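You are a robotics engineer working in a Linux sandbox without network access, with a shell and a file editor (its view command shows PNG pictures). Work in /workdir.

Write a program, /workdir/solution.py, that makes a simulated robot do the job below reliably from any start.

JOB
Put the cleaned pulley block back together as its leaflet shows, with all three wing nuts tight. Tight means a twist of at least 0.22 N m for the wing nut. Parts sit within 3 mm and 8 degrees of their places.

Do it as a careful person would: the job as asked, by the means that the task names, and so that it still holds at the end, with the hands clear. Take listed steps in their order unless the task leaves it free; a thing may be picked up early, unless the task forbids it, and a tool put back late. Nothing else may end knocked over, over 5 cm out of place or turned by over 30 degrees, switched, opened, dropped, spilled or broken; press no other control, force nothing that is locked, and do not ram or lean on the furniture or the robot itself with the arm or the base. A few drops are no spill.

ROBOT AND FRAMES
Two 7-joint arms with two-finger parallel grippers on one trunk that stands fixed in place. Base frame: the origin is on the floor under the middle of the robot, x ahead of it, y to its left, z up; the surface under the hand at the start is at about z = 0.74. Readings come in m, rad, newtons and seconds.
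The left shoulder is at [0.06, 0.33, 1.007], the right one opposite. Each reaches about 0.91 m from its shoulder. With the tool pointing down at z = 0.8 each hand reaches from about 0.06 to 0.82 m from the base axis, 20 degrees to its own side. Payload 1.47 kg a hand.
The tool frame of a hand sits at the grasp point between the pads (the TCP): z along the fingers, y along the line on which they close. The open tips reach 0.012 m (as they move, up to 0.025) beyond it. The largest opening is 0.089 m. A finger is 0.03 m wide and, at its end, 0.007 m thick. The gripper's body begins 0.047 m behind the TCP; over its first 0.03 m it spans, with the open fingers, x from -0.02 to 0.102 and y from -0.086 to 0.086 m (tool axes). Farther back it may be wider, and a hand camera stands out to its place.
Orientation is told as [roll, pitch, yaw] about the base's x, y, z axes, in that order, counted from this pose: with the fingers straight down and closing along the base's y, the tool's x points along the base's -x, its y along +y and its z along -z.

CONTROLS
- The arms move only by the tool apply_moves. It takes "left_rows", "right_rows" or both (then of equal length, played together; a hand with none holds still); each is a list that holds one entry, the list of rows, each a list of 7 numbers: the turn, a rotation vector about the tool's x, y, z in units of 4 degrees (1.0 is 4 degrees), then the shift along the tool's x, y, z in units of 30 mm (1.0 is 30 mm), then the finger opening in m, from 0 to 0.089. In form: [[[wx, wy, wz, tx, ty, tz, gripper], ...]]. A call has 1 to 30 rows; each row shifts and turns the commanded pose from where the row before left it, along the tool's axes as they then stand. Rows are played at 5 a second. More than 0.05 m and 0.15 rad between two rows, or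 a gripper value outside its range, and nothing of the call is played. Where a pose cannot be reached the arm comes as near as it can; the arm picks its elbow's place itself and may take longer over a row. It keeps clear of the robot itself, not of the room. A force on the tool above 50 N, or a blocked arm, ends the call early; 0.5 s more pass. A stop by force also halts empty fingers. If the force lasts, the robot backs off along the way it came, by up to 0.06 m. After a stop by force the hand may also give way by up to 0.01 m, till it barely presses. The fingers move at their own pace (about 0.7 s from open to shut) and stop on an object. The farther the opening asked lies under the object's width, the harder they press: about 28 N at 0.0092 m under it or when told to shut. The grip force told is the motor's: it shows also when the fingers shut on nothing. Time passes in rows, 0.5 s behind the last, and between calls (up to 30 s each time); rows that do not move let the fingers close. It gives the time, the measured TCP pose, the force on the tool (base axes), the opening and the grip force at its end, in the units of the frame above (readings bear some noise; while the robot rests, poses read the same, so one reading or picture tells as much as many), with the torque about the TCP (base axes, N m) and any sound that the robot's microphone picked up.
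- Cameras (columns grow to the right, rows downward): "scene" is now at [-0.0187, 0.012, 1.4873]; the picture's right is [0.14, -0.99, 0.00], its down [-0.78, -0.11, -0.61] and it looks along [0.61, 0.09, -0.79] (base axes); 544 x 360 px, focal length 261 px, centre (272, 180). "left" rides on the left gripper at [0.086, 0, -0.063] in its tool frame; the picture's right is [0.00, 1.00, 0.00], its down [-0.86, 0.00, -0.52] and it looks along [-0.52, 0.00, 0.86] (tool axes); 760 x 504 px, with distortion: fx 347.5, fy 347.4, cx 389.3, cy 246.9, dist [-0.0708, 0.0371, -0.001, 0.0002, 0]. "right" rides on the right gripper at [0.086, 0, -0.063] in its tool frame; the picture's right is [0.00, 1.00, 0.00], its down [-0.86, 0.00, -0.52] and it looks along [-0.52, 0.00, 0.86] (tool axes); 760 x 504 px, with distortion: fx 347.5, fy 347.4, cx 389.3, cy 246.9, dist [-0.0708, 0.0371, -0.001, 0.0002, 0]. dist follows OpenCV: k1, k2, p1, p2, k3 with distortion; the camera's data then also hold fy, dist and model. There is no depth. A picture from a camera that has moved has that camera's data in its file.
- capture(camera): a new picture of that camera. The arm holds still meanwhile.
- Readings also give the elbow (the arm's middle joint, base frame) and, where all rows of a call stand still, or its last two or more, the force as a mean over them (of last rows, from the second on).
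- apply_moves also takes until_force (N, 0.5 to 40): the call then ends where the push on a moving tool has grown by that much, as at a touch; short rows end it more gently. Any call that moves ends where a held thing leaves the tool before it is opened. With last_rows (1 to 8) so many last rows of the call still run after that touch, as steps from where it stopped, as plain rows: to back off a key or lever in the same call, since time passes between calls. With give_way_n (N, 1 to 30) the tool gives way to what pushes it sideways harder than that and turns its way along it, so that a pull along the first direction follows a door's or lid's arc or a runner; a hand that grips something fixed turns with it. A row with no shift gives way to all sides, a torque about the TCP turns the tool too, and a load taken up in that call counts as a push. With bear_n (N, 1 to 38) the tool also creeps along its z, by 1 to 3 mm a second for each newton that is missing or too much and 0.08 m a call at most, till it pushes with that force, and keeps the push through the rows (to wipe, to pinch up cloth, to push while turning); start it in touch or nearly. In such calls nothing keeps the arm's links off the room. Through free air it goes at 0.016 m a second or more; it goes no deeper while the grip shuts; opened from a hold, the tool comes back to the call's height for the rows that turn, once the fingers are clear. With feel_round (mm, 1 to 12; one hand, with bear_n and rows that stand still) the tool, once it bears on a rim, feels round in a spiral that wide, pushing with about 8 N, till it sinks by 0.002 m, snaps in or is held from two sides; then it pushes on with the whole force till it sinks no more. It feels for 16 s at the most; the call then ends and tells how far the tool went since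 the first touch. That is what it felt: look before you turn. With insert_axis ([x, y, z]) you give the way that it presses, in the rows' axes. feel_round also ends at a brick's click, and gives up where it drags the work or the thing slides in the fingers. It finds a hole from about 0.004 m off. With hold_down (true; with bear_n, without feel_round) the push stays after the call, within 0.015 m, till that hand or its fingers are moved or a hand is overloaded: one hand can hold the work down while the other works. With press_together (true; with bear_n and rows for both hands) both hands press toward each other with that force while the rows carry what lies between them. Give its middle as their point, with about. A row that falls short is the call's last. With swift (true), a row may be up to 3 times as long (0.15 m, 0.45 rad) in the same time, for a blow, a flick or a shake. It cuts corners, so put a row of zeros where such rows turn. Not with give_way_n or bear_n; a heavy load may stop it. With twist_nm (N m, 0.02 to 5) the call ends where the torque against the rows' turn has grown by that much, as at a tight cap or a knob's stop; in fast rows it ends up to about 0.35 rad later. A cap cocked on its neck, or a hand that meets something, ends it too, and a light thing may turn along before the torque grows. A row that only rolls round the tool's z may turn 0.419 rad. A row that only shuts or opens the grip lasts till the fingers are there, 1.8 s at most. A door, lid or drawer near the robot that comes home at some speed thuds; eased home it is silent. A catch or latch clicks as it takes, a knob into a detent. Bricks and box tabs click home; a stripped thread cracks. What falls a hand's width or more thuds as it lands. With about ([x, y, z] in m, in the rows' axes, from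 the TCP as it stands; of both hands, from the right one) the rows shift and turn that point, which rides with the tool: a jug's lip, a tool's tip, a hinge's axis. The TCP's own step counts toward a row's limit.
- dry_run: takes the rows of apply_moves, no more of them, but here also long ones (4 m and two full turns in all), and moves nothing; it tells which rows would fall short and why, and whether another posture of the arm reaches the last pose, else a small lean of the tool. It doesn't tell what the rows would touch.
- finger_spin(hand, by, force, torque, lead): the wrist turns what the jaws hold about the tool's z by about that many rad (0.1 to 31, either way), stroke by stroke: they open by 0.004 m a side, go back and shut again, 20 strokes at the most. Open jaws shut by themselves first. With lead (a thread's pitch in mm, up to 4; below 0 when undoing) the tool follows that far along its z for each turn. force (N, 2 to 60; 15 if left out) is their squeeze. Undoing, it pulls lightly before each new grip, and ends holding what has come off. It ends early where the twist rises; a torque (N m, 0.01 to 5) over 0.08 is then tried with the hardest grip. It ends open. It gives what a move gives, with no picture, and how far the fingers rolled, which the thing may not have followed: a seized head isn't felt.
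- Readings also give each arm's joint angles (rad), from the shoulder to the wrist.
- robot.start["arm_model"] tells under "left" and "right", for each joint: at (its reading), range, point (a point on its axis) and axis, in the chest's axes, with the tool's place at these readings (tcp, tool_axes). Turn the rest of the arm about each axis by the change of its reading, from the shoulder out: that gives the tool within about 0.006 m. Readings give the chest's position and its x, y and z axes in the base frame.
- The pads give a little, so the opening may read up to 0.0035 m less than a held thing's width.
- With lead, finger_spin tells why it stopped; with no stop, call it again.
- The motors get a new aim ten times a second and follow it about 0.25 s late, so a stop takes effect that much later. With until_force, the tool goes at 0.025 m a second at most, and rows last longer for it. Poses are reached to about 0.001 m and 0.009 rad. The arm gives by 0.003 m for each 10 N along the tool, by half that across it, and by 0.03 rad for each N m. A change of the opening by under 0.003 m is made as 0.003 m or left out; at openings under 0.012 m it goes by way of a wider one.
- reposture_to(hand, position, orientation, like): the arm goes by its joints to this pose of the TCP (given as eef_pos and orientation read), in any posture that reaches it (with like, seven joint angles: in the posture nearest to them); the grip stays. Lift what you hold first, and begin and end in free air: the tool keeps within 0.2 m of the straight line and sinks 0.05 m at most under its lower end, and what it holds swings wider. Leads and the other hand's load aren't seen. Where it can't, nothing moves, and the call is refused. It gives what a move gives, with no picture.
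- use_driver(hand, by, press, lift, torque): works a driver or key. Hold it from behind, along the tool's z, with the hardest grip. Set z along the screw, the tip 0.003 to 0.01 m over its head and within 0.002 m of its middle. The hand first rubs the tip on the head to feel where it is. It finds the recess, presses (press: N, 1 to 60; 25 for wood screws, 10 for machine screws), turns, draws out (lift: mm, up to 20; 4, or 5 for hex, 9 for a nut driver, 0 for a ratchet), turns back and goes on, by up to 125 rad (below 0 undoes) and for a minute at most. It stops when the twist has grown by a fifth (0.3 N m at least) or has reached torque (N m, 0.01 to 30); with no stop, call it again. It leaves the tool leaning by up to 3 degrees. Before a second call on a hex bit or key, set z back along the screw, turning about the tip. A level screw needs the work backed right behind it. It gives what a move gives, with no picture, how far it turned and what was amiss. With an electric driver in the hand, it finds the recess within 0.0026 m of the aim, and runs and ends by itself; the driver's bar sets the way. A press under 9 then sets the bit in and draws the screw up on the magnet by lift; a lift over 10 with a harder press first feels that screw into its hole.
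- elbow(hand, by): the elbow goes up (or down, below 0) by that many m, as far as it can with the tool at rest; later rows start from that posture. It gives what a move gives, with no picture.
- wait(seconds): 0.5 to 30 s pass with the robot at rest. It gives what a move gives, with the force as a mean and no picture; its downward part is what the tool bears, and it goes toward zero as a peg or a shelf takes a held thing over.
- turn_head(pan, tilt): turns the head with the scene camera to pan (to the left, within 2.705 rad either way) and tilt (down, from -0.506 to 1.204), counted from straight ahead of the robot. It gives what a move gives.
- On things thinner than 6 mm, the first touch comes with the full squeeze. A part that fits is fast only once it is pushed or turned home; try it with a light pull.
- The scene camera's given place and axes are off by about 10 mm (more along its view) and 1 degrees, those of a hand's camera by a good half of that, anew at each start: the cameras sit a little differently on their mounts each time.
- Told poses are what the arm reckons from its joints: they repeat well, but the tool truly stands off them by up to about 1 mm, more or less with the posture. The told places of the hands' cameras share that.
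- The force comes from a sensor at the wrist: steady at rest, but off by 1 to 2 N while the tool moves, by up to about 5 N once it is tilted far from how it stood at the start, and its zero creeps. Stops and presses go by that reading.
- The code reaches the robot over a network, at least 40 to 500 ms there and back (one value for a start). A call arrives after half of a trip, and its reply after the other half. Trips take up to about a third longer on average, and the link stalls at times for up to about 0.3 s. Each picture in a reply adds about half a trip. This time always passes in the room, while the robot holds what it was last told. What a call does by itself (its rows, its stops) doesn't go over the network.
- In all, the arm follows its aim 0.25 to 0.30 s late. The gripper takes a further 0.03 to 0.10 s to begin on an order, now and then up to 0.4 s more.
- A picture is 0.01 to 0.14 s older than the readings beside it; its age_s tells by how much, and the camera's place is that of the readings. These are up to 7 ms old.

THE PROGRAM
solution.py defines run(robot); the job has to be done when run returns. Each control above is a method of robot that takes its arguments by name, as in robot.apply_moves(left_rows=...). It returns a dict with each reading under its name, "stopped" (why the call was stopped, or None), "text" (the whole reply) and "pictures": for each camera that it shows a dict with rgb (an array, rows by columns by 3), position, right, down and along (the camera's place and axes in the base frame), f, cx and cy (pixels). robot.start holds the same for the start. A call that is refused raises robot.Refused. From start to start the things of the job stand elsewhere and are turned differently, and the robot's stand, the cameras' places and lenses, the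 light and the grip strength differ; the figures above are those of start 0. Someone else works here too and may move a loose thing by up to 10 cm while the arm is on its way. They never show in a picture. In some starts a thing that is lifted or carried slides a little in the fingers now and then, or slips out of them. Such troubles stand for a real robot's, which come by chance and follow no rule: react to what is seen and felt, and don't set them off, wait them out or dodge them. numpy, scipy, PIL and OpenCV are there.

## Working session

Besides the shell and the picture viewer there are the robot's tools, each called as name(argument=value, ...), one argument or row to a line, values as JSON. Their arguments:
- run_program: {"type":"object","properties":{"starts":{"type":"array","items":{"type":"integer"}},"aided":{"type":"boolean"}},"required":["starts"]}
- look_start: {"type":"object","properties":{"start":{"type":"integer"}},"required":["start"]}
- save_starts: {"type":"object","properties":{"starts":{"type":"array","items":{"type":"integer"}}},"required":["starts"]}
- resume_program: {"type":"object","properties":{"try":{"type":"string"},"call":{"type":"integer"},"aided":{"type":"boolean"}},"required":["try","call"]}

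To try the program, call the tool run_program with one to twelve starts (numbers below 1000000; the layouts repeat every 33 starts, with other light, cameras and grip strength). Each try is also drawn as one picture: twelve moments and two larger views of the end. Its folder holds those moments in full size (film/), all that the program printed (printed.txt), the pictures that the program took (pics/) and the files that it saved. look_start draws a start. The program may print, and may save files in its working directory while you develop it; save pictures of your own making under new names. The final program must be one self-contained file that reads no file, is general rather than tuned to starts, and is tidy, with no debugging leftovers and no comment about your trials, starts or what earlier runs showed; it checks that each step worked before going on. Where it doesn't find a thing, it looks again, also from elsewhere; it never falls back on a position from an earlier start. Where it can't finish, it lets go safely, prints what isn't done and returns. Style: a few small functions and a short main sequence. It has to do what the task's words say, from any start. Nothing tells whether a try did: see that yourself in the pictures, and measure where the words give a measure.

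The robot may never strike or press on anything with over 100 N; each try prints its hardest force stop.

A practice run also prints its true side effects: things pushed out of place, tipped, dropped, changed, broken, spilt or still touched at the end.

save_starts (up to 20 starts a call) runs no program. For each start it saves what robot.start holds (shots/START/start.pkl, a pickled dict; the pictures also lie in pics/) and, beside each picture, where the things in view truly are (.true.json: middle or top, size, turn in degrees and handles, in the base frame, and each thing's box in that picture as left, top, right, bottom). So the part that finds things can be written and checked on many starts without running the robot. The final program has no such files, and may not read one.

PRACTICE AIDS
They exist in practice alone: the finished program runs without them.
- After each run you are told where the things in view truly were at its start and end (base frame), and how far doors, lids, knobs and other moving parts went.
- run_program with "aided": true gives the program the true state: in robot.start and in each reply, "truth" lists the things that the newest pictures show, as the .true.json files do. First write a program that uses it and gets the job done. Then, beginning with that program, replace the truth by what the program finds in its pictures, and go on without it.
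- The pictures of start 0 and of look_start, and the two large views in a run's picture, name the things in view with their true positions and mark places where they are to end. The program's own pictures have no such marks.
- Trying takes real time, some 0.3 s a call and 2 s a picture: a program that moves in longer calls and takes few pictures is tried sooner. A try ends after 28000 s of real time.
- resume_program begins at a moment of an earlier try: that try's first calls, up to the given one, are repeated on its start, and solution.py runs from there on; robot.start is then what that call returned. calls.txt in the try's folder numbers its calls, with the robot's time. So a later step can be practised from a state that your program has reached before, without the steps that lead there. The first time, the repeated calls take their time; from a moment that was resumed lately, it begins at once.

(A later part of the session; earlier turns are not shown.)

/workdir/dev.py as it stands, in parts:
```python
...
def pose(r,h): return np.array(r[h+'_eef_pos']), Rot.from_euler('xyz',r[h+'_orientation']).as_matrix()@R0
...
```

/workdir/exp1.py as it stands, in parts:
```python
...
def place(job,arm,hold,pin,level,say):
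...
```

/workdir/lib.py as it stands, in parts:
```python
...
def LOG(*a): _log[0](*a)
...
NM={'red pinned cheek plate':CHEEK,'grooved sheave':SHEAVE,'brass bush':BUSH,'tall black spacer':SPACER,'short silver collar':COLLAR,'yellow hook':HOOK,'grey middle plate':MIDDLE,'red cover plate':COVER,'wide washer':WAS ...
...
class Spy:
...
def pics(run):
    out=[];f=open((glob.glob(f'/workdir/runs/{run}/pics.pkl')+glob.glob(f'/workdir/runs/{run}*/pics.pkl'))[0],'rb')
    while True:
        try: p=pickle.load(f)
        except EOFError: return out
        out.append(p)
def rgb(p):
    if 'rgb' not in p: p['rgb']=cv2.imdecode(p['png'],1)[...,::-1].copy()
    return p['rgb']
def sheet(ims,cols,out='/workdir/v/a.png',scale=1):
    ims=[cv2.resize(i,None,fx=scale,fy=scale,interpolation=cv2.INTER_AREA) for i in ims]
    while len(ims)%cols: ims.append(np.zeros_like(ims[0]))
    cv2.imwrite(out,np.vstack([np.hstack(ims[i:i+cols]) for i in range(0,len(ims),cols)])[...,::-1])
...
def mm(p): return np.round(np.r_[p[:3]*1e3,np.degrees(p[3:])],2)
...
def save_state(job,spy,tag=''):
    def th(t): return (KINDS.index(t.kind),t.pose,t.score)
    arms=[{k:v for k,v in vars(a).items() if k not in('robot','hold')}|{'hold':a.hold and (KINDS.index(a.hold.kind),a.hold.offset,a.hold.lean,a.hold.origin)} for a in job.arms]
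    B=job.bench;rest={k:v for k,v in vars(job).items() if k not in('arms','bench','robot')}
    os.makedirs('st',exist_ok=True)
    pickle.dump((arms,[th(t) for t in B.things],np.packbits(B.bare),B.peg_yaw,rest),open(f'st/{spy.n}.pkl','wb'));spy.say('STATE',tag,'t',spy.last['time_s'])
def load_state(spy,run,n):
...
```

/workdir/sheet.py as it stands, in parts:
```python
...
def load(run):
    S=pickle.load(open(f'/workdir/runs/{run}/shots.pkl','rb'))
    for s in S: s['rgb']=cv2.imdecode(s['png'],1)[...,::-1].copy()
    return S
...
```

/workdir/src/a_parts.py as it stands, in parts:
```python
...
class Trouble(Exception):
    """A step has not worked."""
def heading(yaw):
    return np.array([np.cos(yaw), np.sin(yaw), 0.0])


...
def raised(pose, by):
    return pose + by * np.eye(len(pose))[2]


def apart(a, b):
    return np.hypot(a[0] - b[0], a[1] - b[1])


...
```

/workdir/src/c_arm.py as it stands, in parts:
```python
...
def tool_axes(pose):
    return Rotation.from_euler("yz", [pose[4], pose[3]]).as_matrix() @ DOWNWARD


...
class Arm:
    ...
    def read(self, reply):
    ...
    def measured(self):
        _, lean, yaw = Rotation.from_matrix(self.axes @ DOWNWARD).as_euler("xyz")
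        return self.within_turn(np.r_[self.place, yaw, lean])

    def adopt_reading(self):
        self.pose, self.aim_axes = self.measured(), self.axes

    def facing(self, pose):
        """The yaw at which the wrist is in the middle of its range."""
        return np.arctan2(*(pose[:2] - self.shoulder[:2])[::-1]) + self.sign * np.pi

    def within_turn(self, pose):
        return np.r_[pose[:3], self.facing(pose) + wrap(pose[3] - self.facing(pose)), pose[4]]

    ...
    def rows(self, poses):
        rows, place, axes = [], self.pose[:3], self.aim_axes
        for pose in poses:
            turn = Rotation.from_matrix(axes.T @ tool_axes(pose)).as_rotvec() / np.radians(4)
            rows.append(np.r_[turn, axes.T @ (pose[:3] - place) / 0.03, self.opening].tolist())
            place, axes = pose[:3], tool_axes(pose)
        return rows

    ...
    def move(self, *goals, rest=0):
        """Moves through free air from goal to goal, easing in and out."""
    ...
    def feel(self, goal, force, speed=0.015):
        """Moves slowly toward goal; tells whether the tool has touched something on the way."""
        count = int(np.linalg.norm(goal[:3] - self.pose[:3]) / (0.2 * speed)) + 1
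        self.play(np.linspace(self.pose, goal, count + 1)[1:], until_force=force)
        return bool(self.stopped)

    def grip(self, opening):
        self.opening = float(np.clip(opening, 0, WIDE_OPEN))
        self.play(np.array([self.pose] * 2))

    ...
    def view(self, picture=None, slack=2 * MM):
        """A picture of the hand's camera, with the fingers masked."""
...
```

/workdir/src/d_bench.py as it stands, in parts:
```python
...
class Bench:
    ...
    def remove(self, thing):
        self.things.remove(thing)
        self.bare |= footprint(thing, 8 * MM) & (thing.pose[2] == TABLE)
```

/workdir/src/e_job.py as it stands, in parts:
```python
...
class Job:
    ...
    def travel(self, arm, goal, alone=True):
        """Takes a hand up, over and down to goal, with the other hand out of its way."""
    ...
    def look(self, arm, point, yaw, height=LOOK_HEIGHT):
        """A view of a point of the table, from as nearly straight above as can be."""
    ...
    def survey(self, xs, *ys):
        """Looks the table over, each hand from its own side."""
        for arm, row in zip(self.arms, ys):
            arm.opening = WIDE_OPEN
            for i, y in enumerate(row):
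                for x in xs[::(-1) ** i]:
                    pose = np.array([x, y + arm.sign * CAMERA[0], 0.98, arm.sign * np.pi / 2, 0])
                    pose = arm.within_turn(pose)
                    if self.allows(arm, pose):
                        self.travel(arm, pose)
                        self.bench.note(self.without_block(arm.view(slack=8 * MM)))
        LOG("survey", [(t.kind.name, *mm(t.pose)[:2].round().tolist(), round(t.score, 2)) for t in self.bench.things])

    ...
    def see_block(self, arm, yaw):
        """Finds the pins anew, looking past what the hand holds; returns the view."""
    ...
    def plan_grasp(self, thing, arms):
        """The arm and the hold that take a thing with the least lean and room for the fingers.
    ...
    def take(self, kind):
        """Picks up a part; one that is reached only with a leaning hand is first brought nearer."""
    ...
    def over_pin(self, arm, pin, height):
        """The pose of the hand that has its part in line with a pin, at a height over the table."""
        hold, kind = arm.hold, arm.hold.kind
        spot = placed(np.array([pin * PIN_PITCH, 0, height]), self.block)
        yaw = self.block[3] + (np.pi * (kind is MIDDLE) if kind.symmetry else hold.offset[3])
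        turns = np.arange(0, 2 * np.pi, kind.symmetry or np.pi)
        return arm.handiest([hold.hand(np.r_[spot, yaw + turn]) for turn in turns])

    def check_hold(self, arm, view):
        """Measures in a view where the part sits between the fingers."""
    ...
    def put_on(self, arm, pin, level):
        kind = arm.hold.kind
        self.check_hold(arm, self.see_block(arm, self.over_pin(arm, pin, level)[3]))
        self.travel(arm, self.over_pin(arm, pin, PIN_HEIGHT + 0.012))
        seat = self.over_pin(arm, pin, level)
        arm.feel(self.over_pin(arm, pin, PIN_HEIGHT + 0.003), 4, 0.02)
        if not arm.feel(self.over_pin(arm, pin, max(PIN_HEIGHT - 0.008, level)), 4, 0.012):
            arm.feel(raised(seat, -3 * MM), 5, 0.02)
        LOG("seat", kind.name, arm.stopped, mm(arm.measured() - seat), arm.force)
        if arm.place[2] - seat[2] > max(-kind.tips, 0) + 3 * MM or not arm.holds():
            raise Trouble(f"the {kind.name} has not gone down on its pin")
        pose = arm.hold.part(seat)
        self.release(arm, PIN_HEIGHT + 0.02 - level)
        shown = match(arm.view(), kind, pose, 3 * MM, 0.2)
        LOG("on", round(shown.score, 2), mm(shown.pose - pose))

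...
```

```bash
cd /workdir && sed -i 's/r\[.stopped.\] or ..,/(r["stopped"] or "")[:75],/' lib.py && sed -i 's/LOG("seat", kind.name, arm.stopped,/LOG("seat", kind.name, bool(arm.stopped),/; s/round(t.score, 2)) for t in self.bench.things/round(float(t.score), 2)) for t in self.bench.things/' src/e_job.py; for s in 4 13 9 22; do echo == $s; ./lg 012_start$s | grep -E "seat|TROUBLE|touch" | sed 's/stopped in row.*got//' | cut -c1-130 | head -18; done; grep -E "^\[(26[1-4]|29[3-9]|30[0-1])\]" runs/012_start0/log.txt | cut -c1-330
```

```text
== 4
[83] seat collar  [ 0.56 -0.01 -0.17  0.06 -0.11] [-0.2  0.3  0.7]
[99] seat spacer  [ 0.22 -0.33 -0.32 -0.09  0.23] [-0.1  0.6  1. ]
[115] seat bush  [0.02 0.02 0.27 0.04 0.11] [-0.1  0.5  1.2]
[134] seat sheave  [-0.24  0.07  0.33 -0.13  0.  ] [-0.1  0.1 -1.5]
[150] seat hook  [-0.11 -0.96 -0.29 -0.08  0.11] [0.3 0.  0.3]
[167] seat middle plate  [ 0.29  0.37  0.15 -0.23  0.  ] [-0.2  0.6  0.3]
[183] seat collar  [ 0.14  0.03  0.53 -0.17  0.23] [-0.5  0.9  1.8]
[200] seat spacer  [ 0.27 -0.28 -0.16  0.09 -0.29] [-0.5  0.1  0.7]
[216] seat bush  [ 0.37 -0.55  0.05  0.03 -0.11] [-0.3  0.1  0.9]
[234] seat sheave  [-0.51 -0.15 17.33  0.09 -0.11] [-0.3  0.1 -1.8]
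[234] TROUBLE the sheave has not gone down on its pin
[298] TROUBLE no sheave is to be seen
[356] TROUBLE no sheave is to be seen
[416] TROUBLE no sheave is to be seen
[476] TROUBLE no sheave is to be seen
== 13
[82] seat collar  [ 0.43  0.14 -0.1   0.06 -0.23] [ 0.6 -0.3  1.4]
[90] TROUBLE the spacer has been moved
[106] seat spacer  [-0.21  0.53  0.   -0.08 -0.11] [ 0.9 -0.4  1.3]
[123] seat bush  [ 0.38 -0.2  -0.23  0.05  0.11] [-0.2  0.3  0.4]
[141] seat sheave  [ 0.7  -0.39 -0.05 -0.06  0.23] [-0.2  0.3 -1.5]
[169] seat hook  [ 0.06  0.3  -0.26 -0.23 -0.29] [1.2 0.6 1.2]
[186] seat middle plate  [-0.04  0.56  0.21  0.05  0.11] [1.2 0.  1.5]
[202] seat collar  [ 0.18  0.5   0.48  0.06 -0.11] [ 0.7 -0.4  2.7]
[219] seat spacer  [ 0.75 -0.41 -0.14 -0.1   0.17] [-0.7  0.3  0.5]
[235] seat bush  [ 0.61 -0.31  0.13  0.27 -0.11] [-0.9  0.2  1. ]
[251] seat sheave  [ 0.45 -0.22 14.78 -0.23  0.11] [-0.7  0.1 -1.7]
[251] TROUBLE the sheave has not gone down on its pin
[315] TROUBLE no sheave is to be seen
[375] TROUBLE no sheave is to be seen
[433] TROUBLE no sheave is to be seen
[495] TROUBLE no sheave is to be seen
== 9
[88] seat collar  [-0.15  0.49 -0.05 -0.04 -0.23] [0.4 0.1 0.2]
[104] seat spacer  [ 0.16  0.08 -0.38 -0.1  -0.29] [0.  0.4 0.7]
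[122] seat bush  [-0.16 -0.28 -0.03 -0.02  0.  ] [0.1 0.1 0.5]
[138] seat sheave  [ 0.69 -0.47 -0.07  0.01 -0.4 ] [-0.3  0.8 -0.3]
[149] TROUBLE the left arm has not got where it was sent
[158] touch [ 0.57 -0.19 14.56 -0.09 -0.29]
[158] TROUBLE the fingers have met something over the hook
[163] touch [ 0.89  0.   14.9   0.21 -0.06]
[163] TROUBLE the fingers have met something over the hook
[168] touch [ 0.86 -0.28 14.92 -0.05 -0.23]
[168] TROUBLE the fingers have met something over the hook
[173] touch [ 0.21 -0.47 14.88 -0.35 -0.23]
[173] TROUBLE the fingers have met something over the hook
== 22
[33] TROUBLE the left arm has not got where it was sent
[95] TROUBLE the left arm has not got where it was sent
[111] TROUBLE the left arm has not got where it was sent
[130] seat collar  [-0.1  -0.13 11.67  0.06  0.  ] [-0.1  0.3  0.4]
[130] TROUBLE the collar has not gone down on its pin
[142] TROUBLE the left arm has not got where it was sent
[201] TROUBLE no collar is to be seen
[261]     apply l 2  [0.5725, 0.3504, 0.7683] [-0.1, 0.0, 90.0] F [0.1, 0.1, 0.2] M [-0.02, -0.02, 0.02] w 0.0188 28.3 q [-0.22, 0.46, 0.18, 2.07, -0.13, 0.62, -1.52] t 611.0 
[261] gripped 0.0188 [ 0.46 -0.13  0.05  0.01  0.  ]
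[262]     apply l 4  [0.5726, 0.3508, 0.8039] [-0.1, 0.1, 90.0] F [-0.6, 0.3, -0.4] M [-0.05, -0.11, 0.01] w 0.0184 27.6 q [-0.23, 0.38, 0.2, 2.06, -0.11, 0.71, -1.54] t 612.7 
[263]     apply l 26  [0.5725, 0.3507, 0.8062] [-0.1, 0.0, 90.0] F [-0.2, 0.4, 0.2] M [-0.08, -0.04, 0.03] w 0.0 20.4 q [-0.23, 0.38, 0.2, 2.06, -0.11, 0.71, -1.54] t 613.5 stopped in row 1 (left hand): the held thing left the tool; the commanded pose is now the measured one
[263] TROUBLE the left arm has not got where it was sent
[264]     apply l 2  [0.5726, 0.3507, 0.8064] [-0.1, 0.0, 90.0] F [-0.2, 0.4, -0.1] M [-0.07, -0.05, 0.04] w 0.008 0.0 q [-0.23, 0.38, 0.2, 2.06, -0.11, 0.71, -1.54] t 615.0 
[293]     apply l 10  [0.4246, -0.0708, 0.8364] [0.1, 0.2, -179.9] F [-0.4, -0.2, -1.3] M [0.04, -0.07, 0.03] w 0.056 28.0 q [-1.48, -0.62, 2.19, 1.89, 0.61, 0.95, 0.43] t 678.4 
[294]     apply l 3 {'until_force': 4} [0.4254, -0.0706, 0.8274] [0.1, 0.2, -179.9] F [0.0, 0.2, -1.7] M [-0.04, -0.02, 0.02] w 0.056 28.2 q [-1.49, -0.63, 2.2, 1.89, 0.63, 0.94, 0.42] t 679.9 
[295]     apply l 5 {'until_force': 4} [0.4254, -0.0708, 0.8166] [0.1, 0.2, -179.9] F [-0.6, -0.1, -1.2] M [0.01, -0.09, 0.03] w 0.056 27.8 q [-1.5, -0.65, 2.22, 1.9, 0.65, 0.92, 0.4] t 681.8 
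[296]     apply l 8 {'until_force': 5} [0.4259, -0.0711, 0.8059] [0.1, 0.2, -179.9] F [-0.3, -0.1, -2.2] M [-0.08, -0.08, 0.03] w 0.056 27.6 q [-1.51, -0.68, 2.23, 1.9, 0.68, 0.9, 0.39] t 683.7 stopped in row 6 (left hand): the force on the tool changed by as much as was asked; the commanded pose now lies on the row's line, as f
[296] seat sheave stopped in row 6 (left hand): the force on the tool changed by as much as was asked; the commanded pose now lies on the row's line, as far along as the tool got [-0.13 -0.01 14.77  0.03  0.23] [-0.3 -0.1 -2.2]
[296] TROUBLE the sheave has not gone down on its pin
[297]     apply l 23  [0.4936, 0.4562, 0.7895] [0.3, 0.0, 90.1] F [-0.4, 0.3, -2.0] M [-0.04, -0.08, 0.02] w 0.056 27.6 q [-1.36, 0.52, 1.08, 2.26, -0.71, 0.75, -1.35] t 689.2 
[298]     apply l 10 {'until_force': 4} [0.4937, 0.4565, 0.7788] [-0.2, -0.1, 90.1] F [-0.4, -0.2, -1.4] M [0.03, -0.07, 0.02] w 0.056 27.6 q [-1.33, 0.54, 1.04, 2.27, -0.74, 0.72, -1.32] t 691.2 stopped in row 6 (left hand): the force on the tool changed by as much as was asked; the commanded pose now lies on the row's line, as
[299]     apply l 2  [0.4938, 0.4565, 0.779] [-0.2, -0.1, 90.1] F [-0.5, -0.1, 0.2] M [0.0, -0.08, 0.02] w 0.0644 0.0 q [-1.33, 0.54, 1.04, 2.27, -0.74, 0.72, -1.32] t 692.6 
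[300]     apply l 5  [0.4936, 0.4561, 0.8237] [0.2, -0.1, 90.1] F [-0.9, 0.2, -0.2] M [-0.02, -0.16, 0.02] w 0.0644 0.2 q [-1.46, 0.45, 1.2, 2.26, -0.6, 0.81, -1.42] t 694.5 
[301]     apply l 5  [0.4934, 0.4569, 0.9499] [0.1, -0.1, 90.1] F [-0.3, 0.0, -0.3] M [0.0, -0.06, 0.01] w 0.0884 0.1 q [-1.9, 0.35, 1.73, 2.12, -0.39, 1.11, -1.55] t 696.4 
```

```bash
cd /workdir && cat > solution.py <<'E'
import sys; sys.path.insert(0,'/workdir')
from lib import *
def run(robot):
    spy=Spy(robot);job=load_state(spy,'012_start0',283)
    arm=job.take(SHEAVE);level=0.027
    job.check_hold(arm,job.see_block(arm,job.over_pin(arm,0,level)[3]))
    job.travel(arm,job.over_pin(arm,0,0.07));save_state(job,spy,'hover')
    arm.feel(job.over_pin(arm,0,level+0.021),4,0.02)
    seat=job.over_pin(arm,0,level)
    for h in np.arange(20,-8,-1):
        p=raised(seat,h*MM);arm.read(spy.apply_moves(**{arm.side+'_rows':[arm.rows([p,p,p])]}));arm.pose=p;arm.aim_axes=tool_axes(p)
        LOG(h,mm(arm.measured()-seat),arm.force,arm.moment,arm.stopped)
        if h in (17,14,10,0): arm.view()
        if arm.force[2]>36 or arm.stopped: break
    arm.grip(0.07);arm.view();arm.adopt_reading();arm.move(raised(arm.pose,0.05));arm.view()
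    job.see_block(arm,arm.pose[3])
E
```

```text
(no output)
```

resume_program(
  try="012_start0",
  call=283,
)

```text
start 0: the program crashed; ended at 728 s after 46 calls; force stops 0; side effects: none; picture: runs/013_start0/film.png
truly, at the start (base frame, m): red pinned cheek plate middle [0.574, -0.028, 0.77], turned -172.0 degrees; grooved sheave middle [0.493, 0.456, 0.748], turned -153.0 degrees; brass bush middle [0.572, 0.35, 0.749], turned -41.0 degrees; tall black spacer middle [0.343, 0.203, 0.749], turned -127.0 degrees; short silver collar middle [0.891, -0.135, 0.746], turned 176.0 degrees; grooved sheave middle [0.474, 0.067, 0.748], turned 86.0 degrees; brass bush middle [0.584, 0.25, 0.749], turned -171.0 degrees; tall black spacer middle [0.551, 0.115, 0.749], turned -68.0 degrees; short silver collar middle [0.408, -0.012, 0.746], turned -39.0 degrees; yellow hook middle [0.604, 0.15, 0.748], turned 93.0 degrees; grey middle plate middle [0.576, -0.183, 0.756], turned -93.0 degrees; red cover plate middle [0.667, -0.174, 0.756], turned -93.0 degrees; wide washer middle [0.696, 0.172, 0.756], turned -85.0 degrees; wide washer middle [0.7, 0.118, 0.756], turned -85.0 degrees; wide washer middle [0.705, 0.063, 0.756], turned -85.0 degrees; wing nut middle [0.484, 0.167, 0.749], turned 167.0 degrees
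truly, at the end (base frame, m): red pinned cheek plate middle [0.426, -0.072, 0.77], turned 0.0 degrees; grooved sheave middle [0.427, -0.072, 0.777], turned -64.0 degrees; brass bush middle [0.426, -0.072, 0.776], turned -45.0 degrees; tall black spacer middle [0.371, -0.072, 0.776], turned -38.0 degrees; short silver collar middle [0.481, -0.071, 0.78], turned 86.0 degrees; grooved sheave middle [0.427, -0.072, 0.753], turned 176.0 degrees; yellow hook middle [0.514, -0.071, 0.764], turned -178.0 degrees; grey middle plate middle [0.395, -0.072, 0.765], turned -180.0 degrees; red cover plate middle [0.667, -0.174, 0.756], turned -93.0 degrees; wing nut middle [0.337, -0.209, 0.749], turned -40.0 degrees; batten rest middle [0.622, -0.172, 0.747], turned -93.0 degrees; rusty size twenty-four socket middle [0.515, -0.435, 0.758], turned -90.0 degrees; rusty size fourteen socket middle [0.515, -0.5, 0.753], turned -90.0 degrees; rusty size seventeen socket middle [0.515, -0.37, 0.754], turned -90.0 degrees; rusty size twelve socket middle [0.58, -0.435, 0.752], turned -90.0 degrees; rusty size twenty-two socket middle [0.58, -0.5, 0.756], turned -90.0 degrees
Traceback (most recent call last):
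  File "solution.py", line 15, in run
    arm.grip(0.07);arm.view();arm.adopt_reading();arm.move(raised(arm.pose,0.05));arm.view()
                                                  ~~~~~~~~^^^^^^^^^^^^^^^^^^^^^^^
  File "/workdir/src/c_arm.py", line 126, in move
    raise Trouble(f"the {self.side} arm has not got where it was sent")
lib.Trouble: the left arm has not got where it was sent
```

```bash
cd /workdir && ./lg 013 | cut -c1-200; tail -4 runs/013_start0/log.txt | cut -c1-300; python3 -c "
from lib import *
P=pics('013');sheet([rgb(p) for p in P[2:]],3,scale=0.7)"
```

```text
[285] locate sheave 0.74 0.99 0.97 [493.73 456.77 740.     0.  ] True
[287] hover sheave left 0.0 0.98 [-0.69 -0.69  0.    0.  ]
[289] gripped 0.056 [-0.61  0.01  0.47  0.13 -0.11]
[292] block [-0.01 -0.15  0.    0.07] 0.92 0.86
[292] in hand [ 0.   -0.69  0.    0.  ] 0.71 [-0.51 -0.47  0.    0.  ] 0.82
[293] STATE hover t 678.8
[295] 20 [-0.06  0.27 19.86 -0.32  0.  ] [-0.2  0.3 -1.6] [-0.04 -0.05  0.01] None
[296] 19 [ 0.14  0.17 19.36 -0.32  0.  ] [ 0.   0.  -1.7] [-0.01 -0.01  0.01] None
[297] 18 [ 0.14  0.17 18.36 -0.32  0.  ] [-0.5  0.2 -1.6] [-0.03 -0.1   0.01] None
[298] 17 [ 0.14  0.27 17.26 -0.32  0.  ] [-0.2  0.6 -1.4] [-0.09 -0.06  0.02] None
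[300] 16 [ 0.29  0.26 16.02 -0.32  0.  ] [-0.4  0.4 -1.6] [-0.05 -0.07  0.02] None
[301] 15 [ 0.19  0.06 14.92 -0.32  0.  ] [-0.6  0.1 -1.8] [-0.03 -0.12  0.02] None
[302] 14 [ 0.39  0.06 14.42 -0.32  0.  ] [-0.7  0.5 -1.7] [-0.09 -0.13  0.02] None
[304] 13 [ 0.07  0.31 12.69 -0.32  0.  ] [-0.2  0.3 -1.3] [-0.05 -0.05  0.02] None
[305] 12 [ 0.37  0.31 12.09 -0.32  0.  ] [-0.6  0.1 -1.8] [-0.02 -0.11  0.03] None
[306] 11 [ 0.17  0.31 10.99 -0.32  0.  ] [-0.6  0.5 -1.8] [-0.08 -0.11  0.02] None
[307] 10 [-0.03  0.01 10.09 -0.32  0.  ] [-0.8 -0.1 -1.5] [ 0.02 -0.14  0.02] None
[309] 9 [ 0.27  0.49  9.   -0.32  0.  ] [-0.7 -0.2 -1.6] [ 0.02 -0.11  0.02] None
[310] 8 [ 0.37  0.39  9.   -0.32  0.11] [-0.8 -0.2 -0.1] [-0.02 -0.13  0.03] None
[311] 7 [ 0.37  0.39  8.9  -0.32  0.  ] [-1.5  0.4  3.1] [ 0.01 -0.11  0.02] None
[312] 6 [ 0.47  0.29  8.9  -0.32  0.  ] [-2.1  0.9  5.3] [ 0.04 -0.07  0.03] None
[313] 5 [ 0.57  0.29  8.9  -0.32  0.  ] [-3.   1.4  7. ] [ 0.08 -0.07  0.03] None
[314] 4 [ 0.57  0.19  8.9  -0.2   0.11] [-2.1  1.9  8.4] [ 0.07 -0.07  0.03] None
[315] 3 [ 0.57  0.09  8.9  -0.2   0.11] [-3.   2.7 10.1] [ 0.03 -0.09  0.03] None
[316] 2 [ 0.67 -0.01  8.8  -0.2   0.11] [-3.6  3.1 12.2] [ 0.07 -0.05  0.03] None
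[317] 1 [ 0.77 -0.01  8.7  -0.32  0.11] [-3.8  2.3 13.6] [ 0.03 -0.07  0.03] None
[318] 0 [ 0.67 -0.31  8.4  -0.32  0.11] [-4.2  2.6 15.4] [ 0.07 -0.02  0.02] None
[320] -1 [ 0.89 -0.53  7.45 -0.32  0.11] [-4.   2.7 15.2] [ 0.04 -0.01  0.04] None
[321] -2 [ 0.99 -0.63  6.35 -0.32  0.17] [-4.1  2.9 15.6] [ 0.04 -0.02  0.03] None
[322] -3 [ 0.99 -0.73  5.25 -0.32  0.17] [-3.9  3.1 15.8] [ 0.02 -0.01  0.03] None
[323] -4 [ 0.99 -0.63  4.15 -0.32  0.17] [-3.8  2.8 15.8] [0.07 0.   0.02] None
[324] -5 [ 0.99 -0.73  3.85 -0.32  0.17] [-3.7  2.8 15.5] [0.06 0.   0.02] None
[325] -6 [ 0.89 -0.93  2.35 -0.32  0.17] [-3.7  3.4 15.5] [-0.02 -0.01  0.02] None
[326] -7 [ 1.09 -0.93  0.95 -0.32  0.17] [-3.6  3.1 15.5] [0.04 0.   0.02] None
[326] -7 [ 1.09 -0.93  0.95 -0.32  0.17] [-3.6  3.1 15.5] [0.04 0.   0.02] None
[327]     apply l 2  [0.4265, -0.072, 0.7921] [0.1, 0.2, 179.7] F [-0.4, 0.4, 0.3] M [-0.07, -0.07, 0.03] w 0.0704 0.0 q [-1.53, -0.7, 2.26, 1.89, 0.7, 0.88, 0.37] t 726.1 
[328]    pic 7
[329]     apply l 4  [0.4251, -0.0709, 0.8343] [0.1, 0.2, 179.7] F [-0.6, 0.2, 0.0] M [-0.03, -0.09, 0.03] w 0.0704 0.2 q [-1.47, -0.64, 2.17, 1.89, 0.64, 0.96, 0.41] t 728.2 
```

View /workdir/v/a.png

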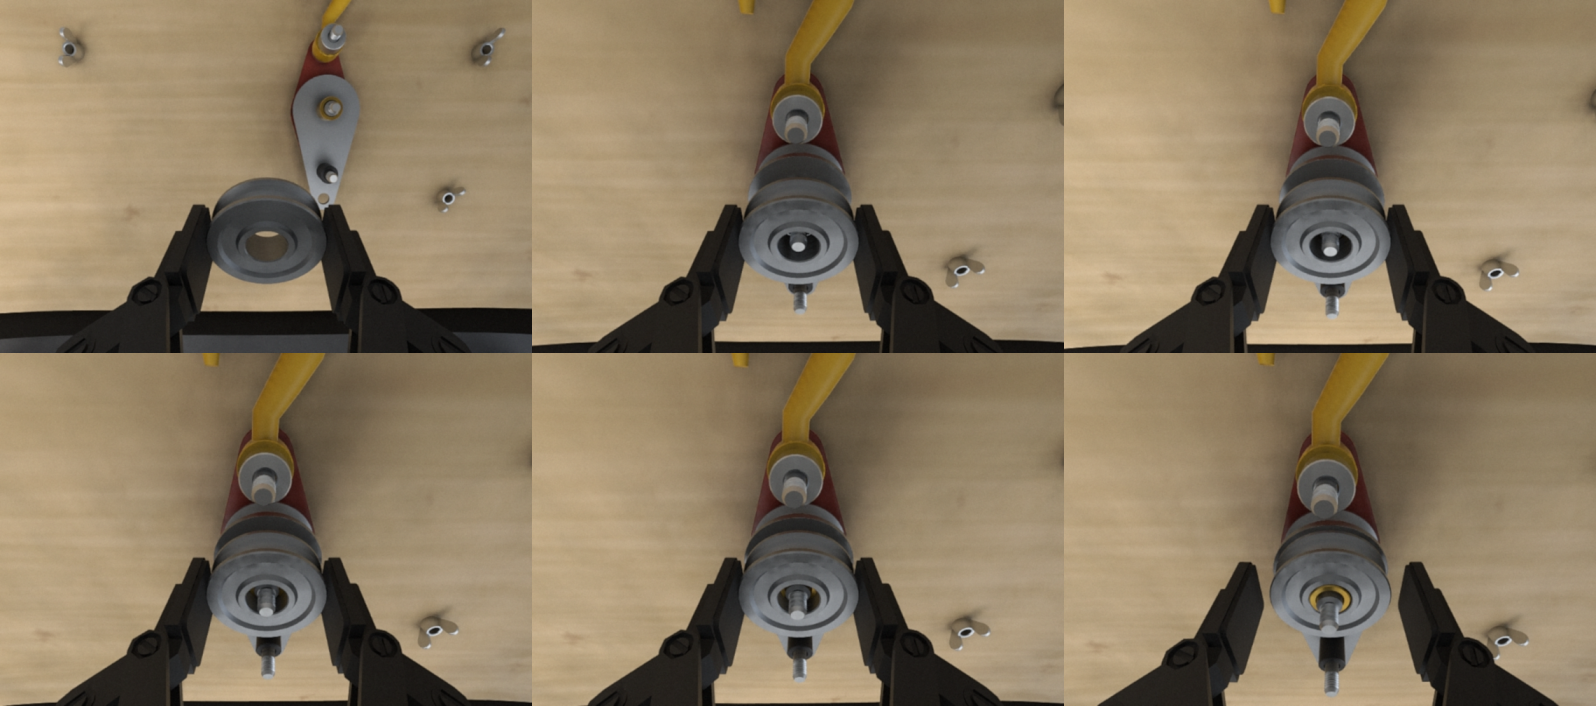

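```bash
cd /workdir && ./lg 012_start22 | sed 's/stopped in row.*got//' | cut -c1-150 | head -48;  grep -E "held thing" -B2 runs/012_start22/log.txt runs/012_start9/log.txt -h | cut -c1-100,180-260
```

```text
[24] survey [('wing nut', 645.0, -21.0, np.float64(0.93)), ('sheave', 638.0, 50.0, np.float64(0.96)), ('collar', 550.0, 65.0, np.float64(0.96)), ('was
[24] STATE survey t 46.8
[27] locate cheek plate 0.74 0.92 0.65 [598.97 211.5  740.    88.65] True
[29] hover cheek plate left 0.0 0.96 [ 0.   -1.72  0.    0.  ]
[31] gripped 0.012 [ 0.06 -0.05  0.28 -0.24  0.  ]
[33] TROUBLE the left arm has not got where it was sent
[37] locate cheek plate 0.74 0.25 0.0 [503.77  76.56 740.   -24.05] True
[39] locate cheek plate 0.74 0.92 0.65 [511.04  80.63 740.   -36.29] True
[41] hover cheek plate left 0.0 0.94 [0. 0. 0. 0.]
[43] gripped 0.012 [-0.36  0.45  0.42 -0.02  0.  ]
[65] mount left [-1.03 -1.01 -4.32  0.14 -2.56  7.7 ] [430.93 -19.93 740.    -0.96]
[85] mount right [ 0.43 -2.46 10.24  1.13 -0.29 -4.35] [429.83 -20.64 740.    -0.96]
[85] STATE block t 178.2
[89] locate collar 0.74 0.99 1.0 [444.74  40.89 740.     0.  ] True
[91] hover collar left 0.0 0.98 [ 0.  -1.2  0.   0. ]
[93] gripped 0.0196 [-0.35 -0.26 -0.29  0.01  0.11]
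[95] TROUBLE the left arm has not got where it was sent
[99] locate collar 0.74 0.15 0.0 [421.19  19.32 740.     0.  ] False
[103] locate collar 0.74 0.99 0.96 [557.45  93.29 740.     0.  ] True
[105] hover collar left 0.0 0.98 [-0.6 -0.6  0.   0. ]
[107] gripped 0.0196 [-0.99 -0.11 -0.1   0.23 -0.17]
[110] block [ 1.28  0.24  0.   -0.06] 0.97 0.95
[110] in hand [-0.6  -0.01  0.    0.  ] 0.71 [-0.75  0.11  0.    0.  ] 0.84
[111] TROUBLE the left arm has not got where it was sent
[116] locate collar 0.74 0.0 0.0 [471.3  -35.89 740.     0.  ] False
[119] locate collar 0.74 0.99 1.0 [456.66 111.05 740.     0.  ] True
[121] hover collar left 0.0 0.98 [-0.6 -0.6  0.   0. ]
[123] gripped 0.0199 [ 0.27 -0.07  0.09  0.18 -0.11]
[126] block [-0.08  0.1   0.    0.07] 0.97 0.95
[126] in hand [-1.2  -0.02  0.    0.  ] 0.71 [-0.77  0.11  0.    0.  ] 0.92
[130] seat collar  [-0.1  -0.13 11.67  0.06  0.  ] [-0.1  0.3  0.4]
[130] TROUBLE the collar has not gone down on its pin
[136] locate collar 0.74 0.99 1.0 [456.91 110.71 740.    -0.4 ] True
[138] hover collar left 0.0 0.98 [ 0.  -1.2  0.   0. ]
[140] gripped 0.0196 [-0.14  0.2  -0.41  0.01  0.  ]
[142] TROUBLE the left arm has not got where it was sent
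[146] locate collar 0.74 0.09 0.0 [445.47  95.61 740.     0.  ] False
[148] locate collar 0.74 0.05 0.0 [535.62  71.88 740.     0.  ] False
[169] survey [('wing nut', 645.0, -21.0, np.float64(0.93)), ('washer', 733.0, 84.0, np.float64(0.95)), ('washer', 733.0, 195.0, np.float64(0.96)), ('h
[201] survey [('wing nut', 645.0, -21.0, np.float64(0.93)), ('washer', 733.0, 195.0, np.float64(0.96)), ('hook', 607.0, 374.0, np.float64(0.95)), ('wi
[201] TROUBLE no collar is to be seen
[31] gripped 0.012 [ 0.06 -0.05  0.28 -0.24  0.  ]
[32]     apply l 4  [0.5988, 0.2114, 0.8227] [0.0, -0.1, 88.4] F [0.1, -0.1, -3.6] M [0.02, 0.01, 0.
[33]     apply l 23  [0.4891, 0.0619, 0.8605] [0.0, -0.1, 148.0] F [0.2, 0.1, 0.1] M [0.01, 0.01, 0.w 13 (left hand): the held thing left the tool; the commanded pose is now the mea
--
[93] gripped 0.0196 [-0.35 -0.26 -0.29  0.01  0.11]
[94]     apply l 4  [0.4447, 0.0406, 0.8035] [-0.1, 0.1, 90.0] F [-0.3, 0.0, -0.3] M [-0.01, -0.03, 
[95]     apply l 26  [0.4129, 0.0337, 0.8714] [0.0, 7.1, 123.0] F [0.0, -0.1, -0.1] M [0.01, 0.01, 0 row 11 (left hand): the held thing left the tool; the commanded pose is now the 
--
[110] block [ 1.28  0.24  0.   -0.06] 0.97 0.95
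[110] in hand [-0.6  -0.01  0.    0.  ] 0.71 [-0.75  0.11  0.    0.  ] 0.84
[111]     apply l 11  [0.4859, -0.0214, 0.8591] [0.2, 0.2, 179.0] F [-0.3, -0.3, 0.3] M [0.02, -0.03 row 7 (left hand): the held thing left the tool; the commanded pose is now the m
--
[140] gripped 0.0196 [-0.14  0.2  -0.41  0.01  0.  ]
[141]     apply l 4  [0.456, 0.1104, 0.8031] [0.1, 0.0, 89.6] F [-0.2, -0.1, -0.1] M [0.01, -0.01, -
[142]     apply l 26  [0.4565, 0.1101, 0.8058] [0.0, 0.1, 89.6] F [-0.6, 0.2, -0.2] M [-0.03, -0.06, in row 1 (left hand): the held thing left the tool; the commanded pose is now th
--
[147] gripped 0.024 [ 0.51 -0.06 -0.5   0.08  0.23]
[148]     apply l 4  [0.7324, 0.327, 0.8026] [-0.1, 0.0, 80.8] F [-0.1, 0.3, -1.2] M [0.0, -0.01, -0
[149]     apply l 27  [0.7327, 0.3271, 0.8582] [-0.1, 0.1, 80.8] F [0.0, 0.2, -0.2] M [-0.04, 0.02, ed in row 4 (left hand): the held thing left the tool; the commanded pose is now 
```

View /workdir/runs/012_start22/film.png

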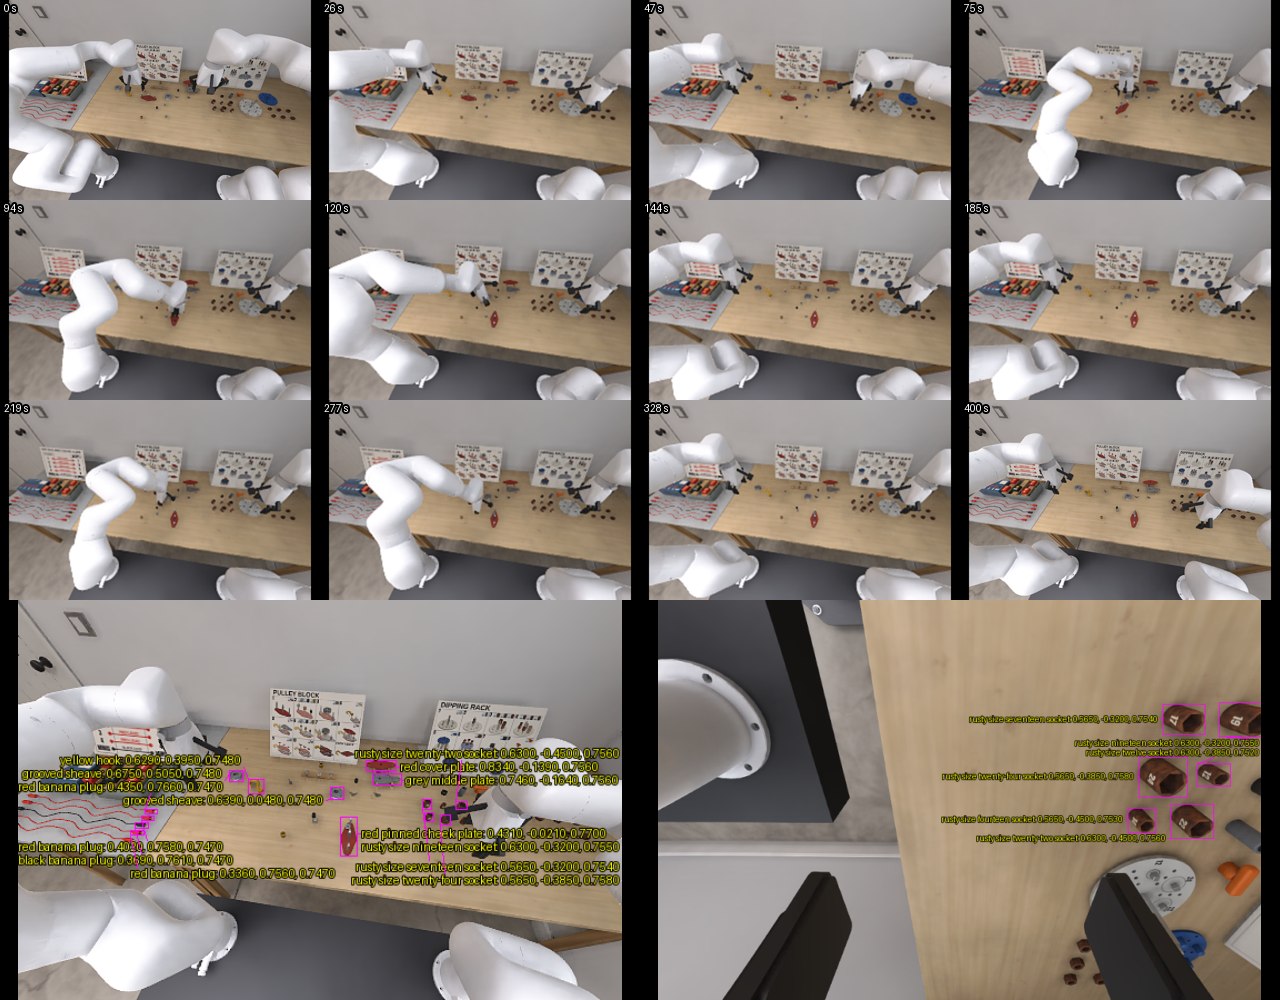

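```bash
cd /workdir && python3 -c "
from lib import *
P=pics('012_start22');Q=pics('012_start9')
sheet([rgb(p) for p in P if p['n'] in (37,99,116,146)]+[rgb(p) for p in Q if p['n'] in (155,157)],2)
print([p['n'] for p in Q if p['n']>145])"; ./lg 012_start9 | sed -n '/149/,$p' | head -8 | cut -c1-150
```

```text
[153, 155, 157, 160, 162, 165, 167, 170, 172]
[149] TROUBLE the left arm has not got where it was sent
[153] locate hook 0.74 0.35 0.18 [719.91 318.02 740.   132.53] True
[155] locate hook 0.74 0.78 0.31 [ 707.41  374.57  740.   -113.17] True
[157] hover hook left 0.0 0.76 [0.   0.   0.   2.15]
[158] touch [ 0.57 -0.19 14.56 -0.09 -0.29]
[158] TROUBLE the fingers have met something over the hook
[160] locate hook 0.74 0.78 0.49 [ 707.5   375.25  740.   -107.38] True
[162] hover hook left 0.0 0.76 [ 0.    0.    0.   -2.15]
```

View /workdir/v/a.png

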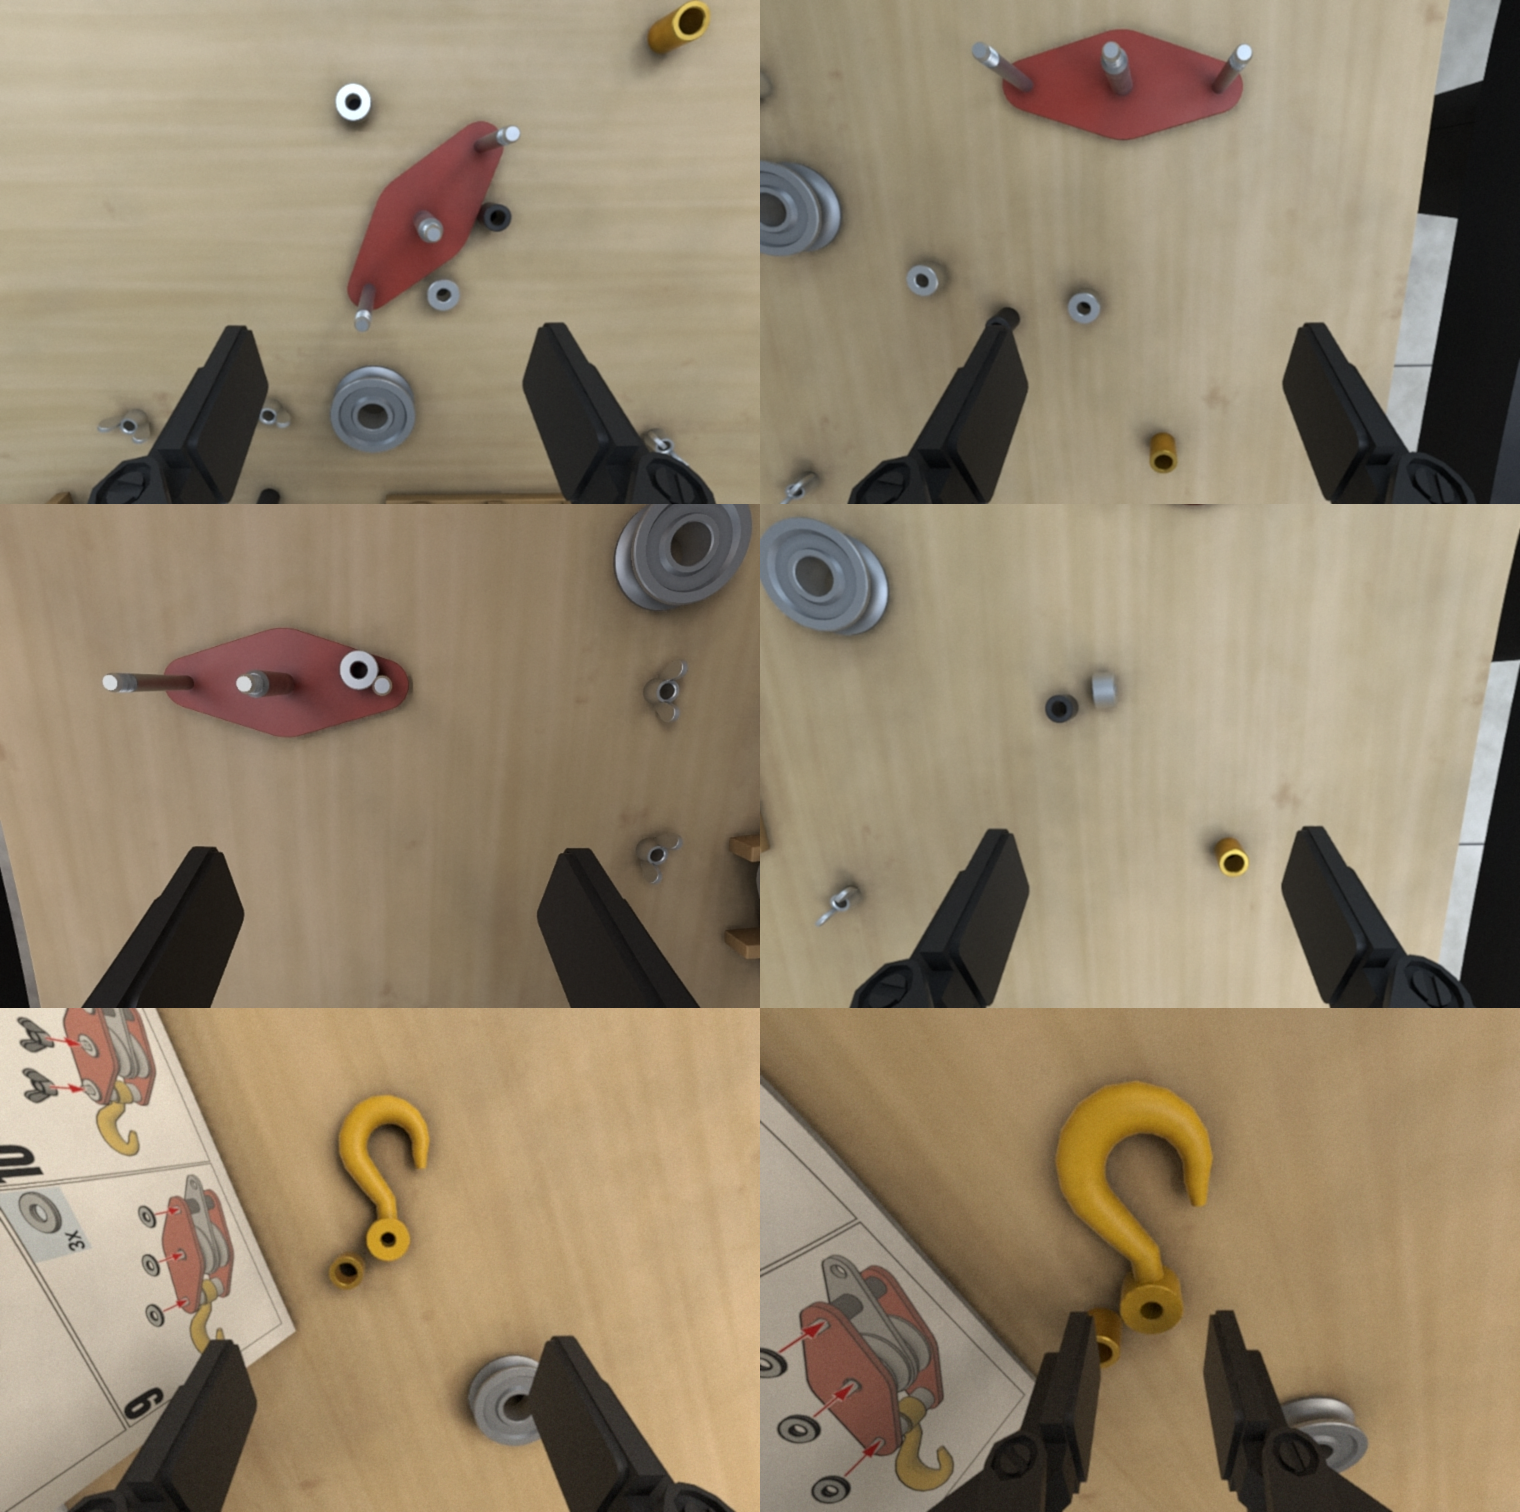

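```bash
cd /workdir && python3 -c "
import json;d=json.load(open('shots/22/pics/000_left.true.json'));print(d.keys());print(d['things'][:2])"
cat > solution.py <<'E'
import sys; sys.path.insert(0,'/workdir')
from lib import *
def T(spy,arm):
    r=spy.capture(camera=arm.side);out=[]
    tr=r['truth'];tr=tr['things'] if isinstance(tr,dict) and 'things' in tr else tr
    if isinstance(tr,dict): tr=tr[arm.side];tr=tr['things'] if isinstance(tr,dict) else tr
    return tr
def run(robot):
    spy=Spy(robot);job=Job(spy);job.survey((0.5,),(0.0,0.25),(-0.05,));arm=job.arms[0];rng=np.random.default_rng(1)
    LOG(str(T(spy,arm))[:600])
    things=[t for t in job.bench.things if t.kind in(COLLAR,SPACER,BUSH,NUT,SHEAVE,HOOK) and 0.4<apart(t.pose,arm.shoulder)<0.68 and t.pose[1]>-0.1]
    name={v:k for k,v in NM.items()}
    def see(t,p):
        arm.opening=WIDE_OPEN;job.look(arm,p,np.pi/2,0.22);c=[q for q in T(spy,arm) if q['name']==name[t.kind]]
        return min(c,key=lambda q:apart(q['centre'],p)) if c else None
    def pose(t,q):
        yaw=np.radians(q['yaw']);p=np.r_[q['centre'][:2],TABLE,yaw]
        if t.kind is HOOK: p[:3]+=heading(yaw)*0.0335;p[3]=yaw+np.pi
        return p
    for t in list(things):
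        q=see(t,t.pose)
        if q and apart(pose(t,q),t.pose)<0.02: t.pose=pose(t,q);t.q=q
        else: things.remove(t)
    for i in range(44):
        if not things: break
        t=things[i//2%len(things)];k=t.kind;soft=i%2
        _,hold=job.plan_grasp(t,[arm])
        if not hold or hold.lean: things.remove(t);continue
        hand=arm.within_turn(hold.hand(t.pose));arm.opening=k.width+0.012
        try:
            job.travel(arm,raised(hand,0.025));arm.feel(hand,6,0.024);arm.grip(k.width-0.003 if soft else 0);arm.hold=hold;t0=spy.last['time_s'];w,f=arm.width,arm.squeeze
            if f<5 or abs(w-k.width)>0.004: raise Trouble('miss')
            up=raised(hand,0.075);far=up+np.r_[0.15*heading(arm.facing(hand)+rng.uniform(-1,1)),0,0]
            arm.move(raised(hand,0.035));arm.move(up,far,rest=1);arm.move(up,raised(hand,0.015));arm.feel(raised(hand,-0.003),4,0.024)
            LOG('ok',k.name,'soft' if soft else 'hard',w,f,arm.width,'dz',round((arm.place[2]-hand[2])*1e3,1))
            arm.grip(k.width+0.012);arm.hold=None;arm.move(raised(hand,0.03))
        except Trouble as e:
            at=arm.place.copy();dt=spy.last['time_s']-t0;arm.hold=None;why=str(arm.stopped or e)[:70];w2,f2=arm.width,arm.squeeze
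            q=see(t,at);LOG('LOST',k.name,'soft' if soft else 'hard','dt',round(dt,1),'h',round((at[2]-hand[2])*1e3),'w',w2,f2,why,q and (np.round((np.array(q['centre'])-at)*1e3),q['centre'][2],{a:b for a,b in q.items() if a not in('name','centre','box')}))
            if q and abs(q['centre'][2]-t.q['centre'][2])<0.0006 and np.allclose(q['size'],t.q['size'],atol=0.0012): t.pose=pose(t,q)
            else: things.remove(t)
E
```

```text
dict_keys(['time_s', 'things'])
[{'name': 'red pinned cheek plate', 'centre': [0.6, 0.207, 0.77], 'size': [0.138, 0.06, 0.06], 'yaw': -93.0, 'tilt': 0, 'foot_top_z': [0.74, 0.8], 'box': [289, 244, 420, 309]}, {'name': 'grooved sheave', 'centre': [0.675, 0.505, 0.748], 'size': [0.056, 0.056, 0.017], 'yaw': 53.0, 'tilt': 0, 'foot_top_z': [0.74, 0.757], 'box': [579, 298, 634, 342]}]
```

```bash
cd /workdir && sed -i "s/if q and abs(q\['centre'\]\[2\]-t.q.*: t.pose=pose(t,q)/if q and q['foot_top_z'][0]<0.742 and (q['tilt']<6 or q['tilt']>174 and not k.symmetry): t.pose=pose(t,q)/" solution.py && tail -3 solution.py | cut -c1-200
```

```text
            q=see(t,at);LOG('LOST',k.name,'soft' if soft else 'hard','dt',round(dt,1),'h',round((at[2]-hand[2])*1e3),'w',w2,f2,why,q and (np.round((np.array(q['centre'])-at)*1e3),q['centre'][2],{a:b f
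            if q and q['foot_top_z'][0]<0.742 and (q['tilt']<6 or q['tilt']>174 and not k.symmetry): t.pose=pose(t,q)
            else: things.remove(t)
```

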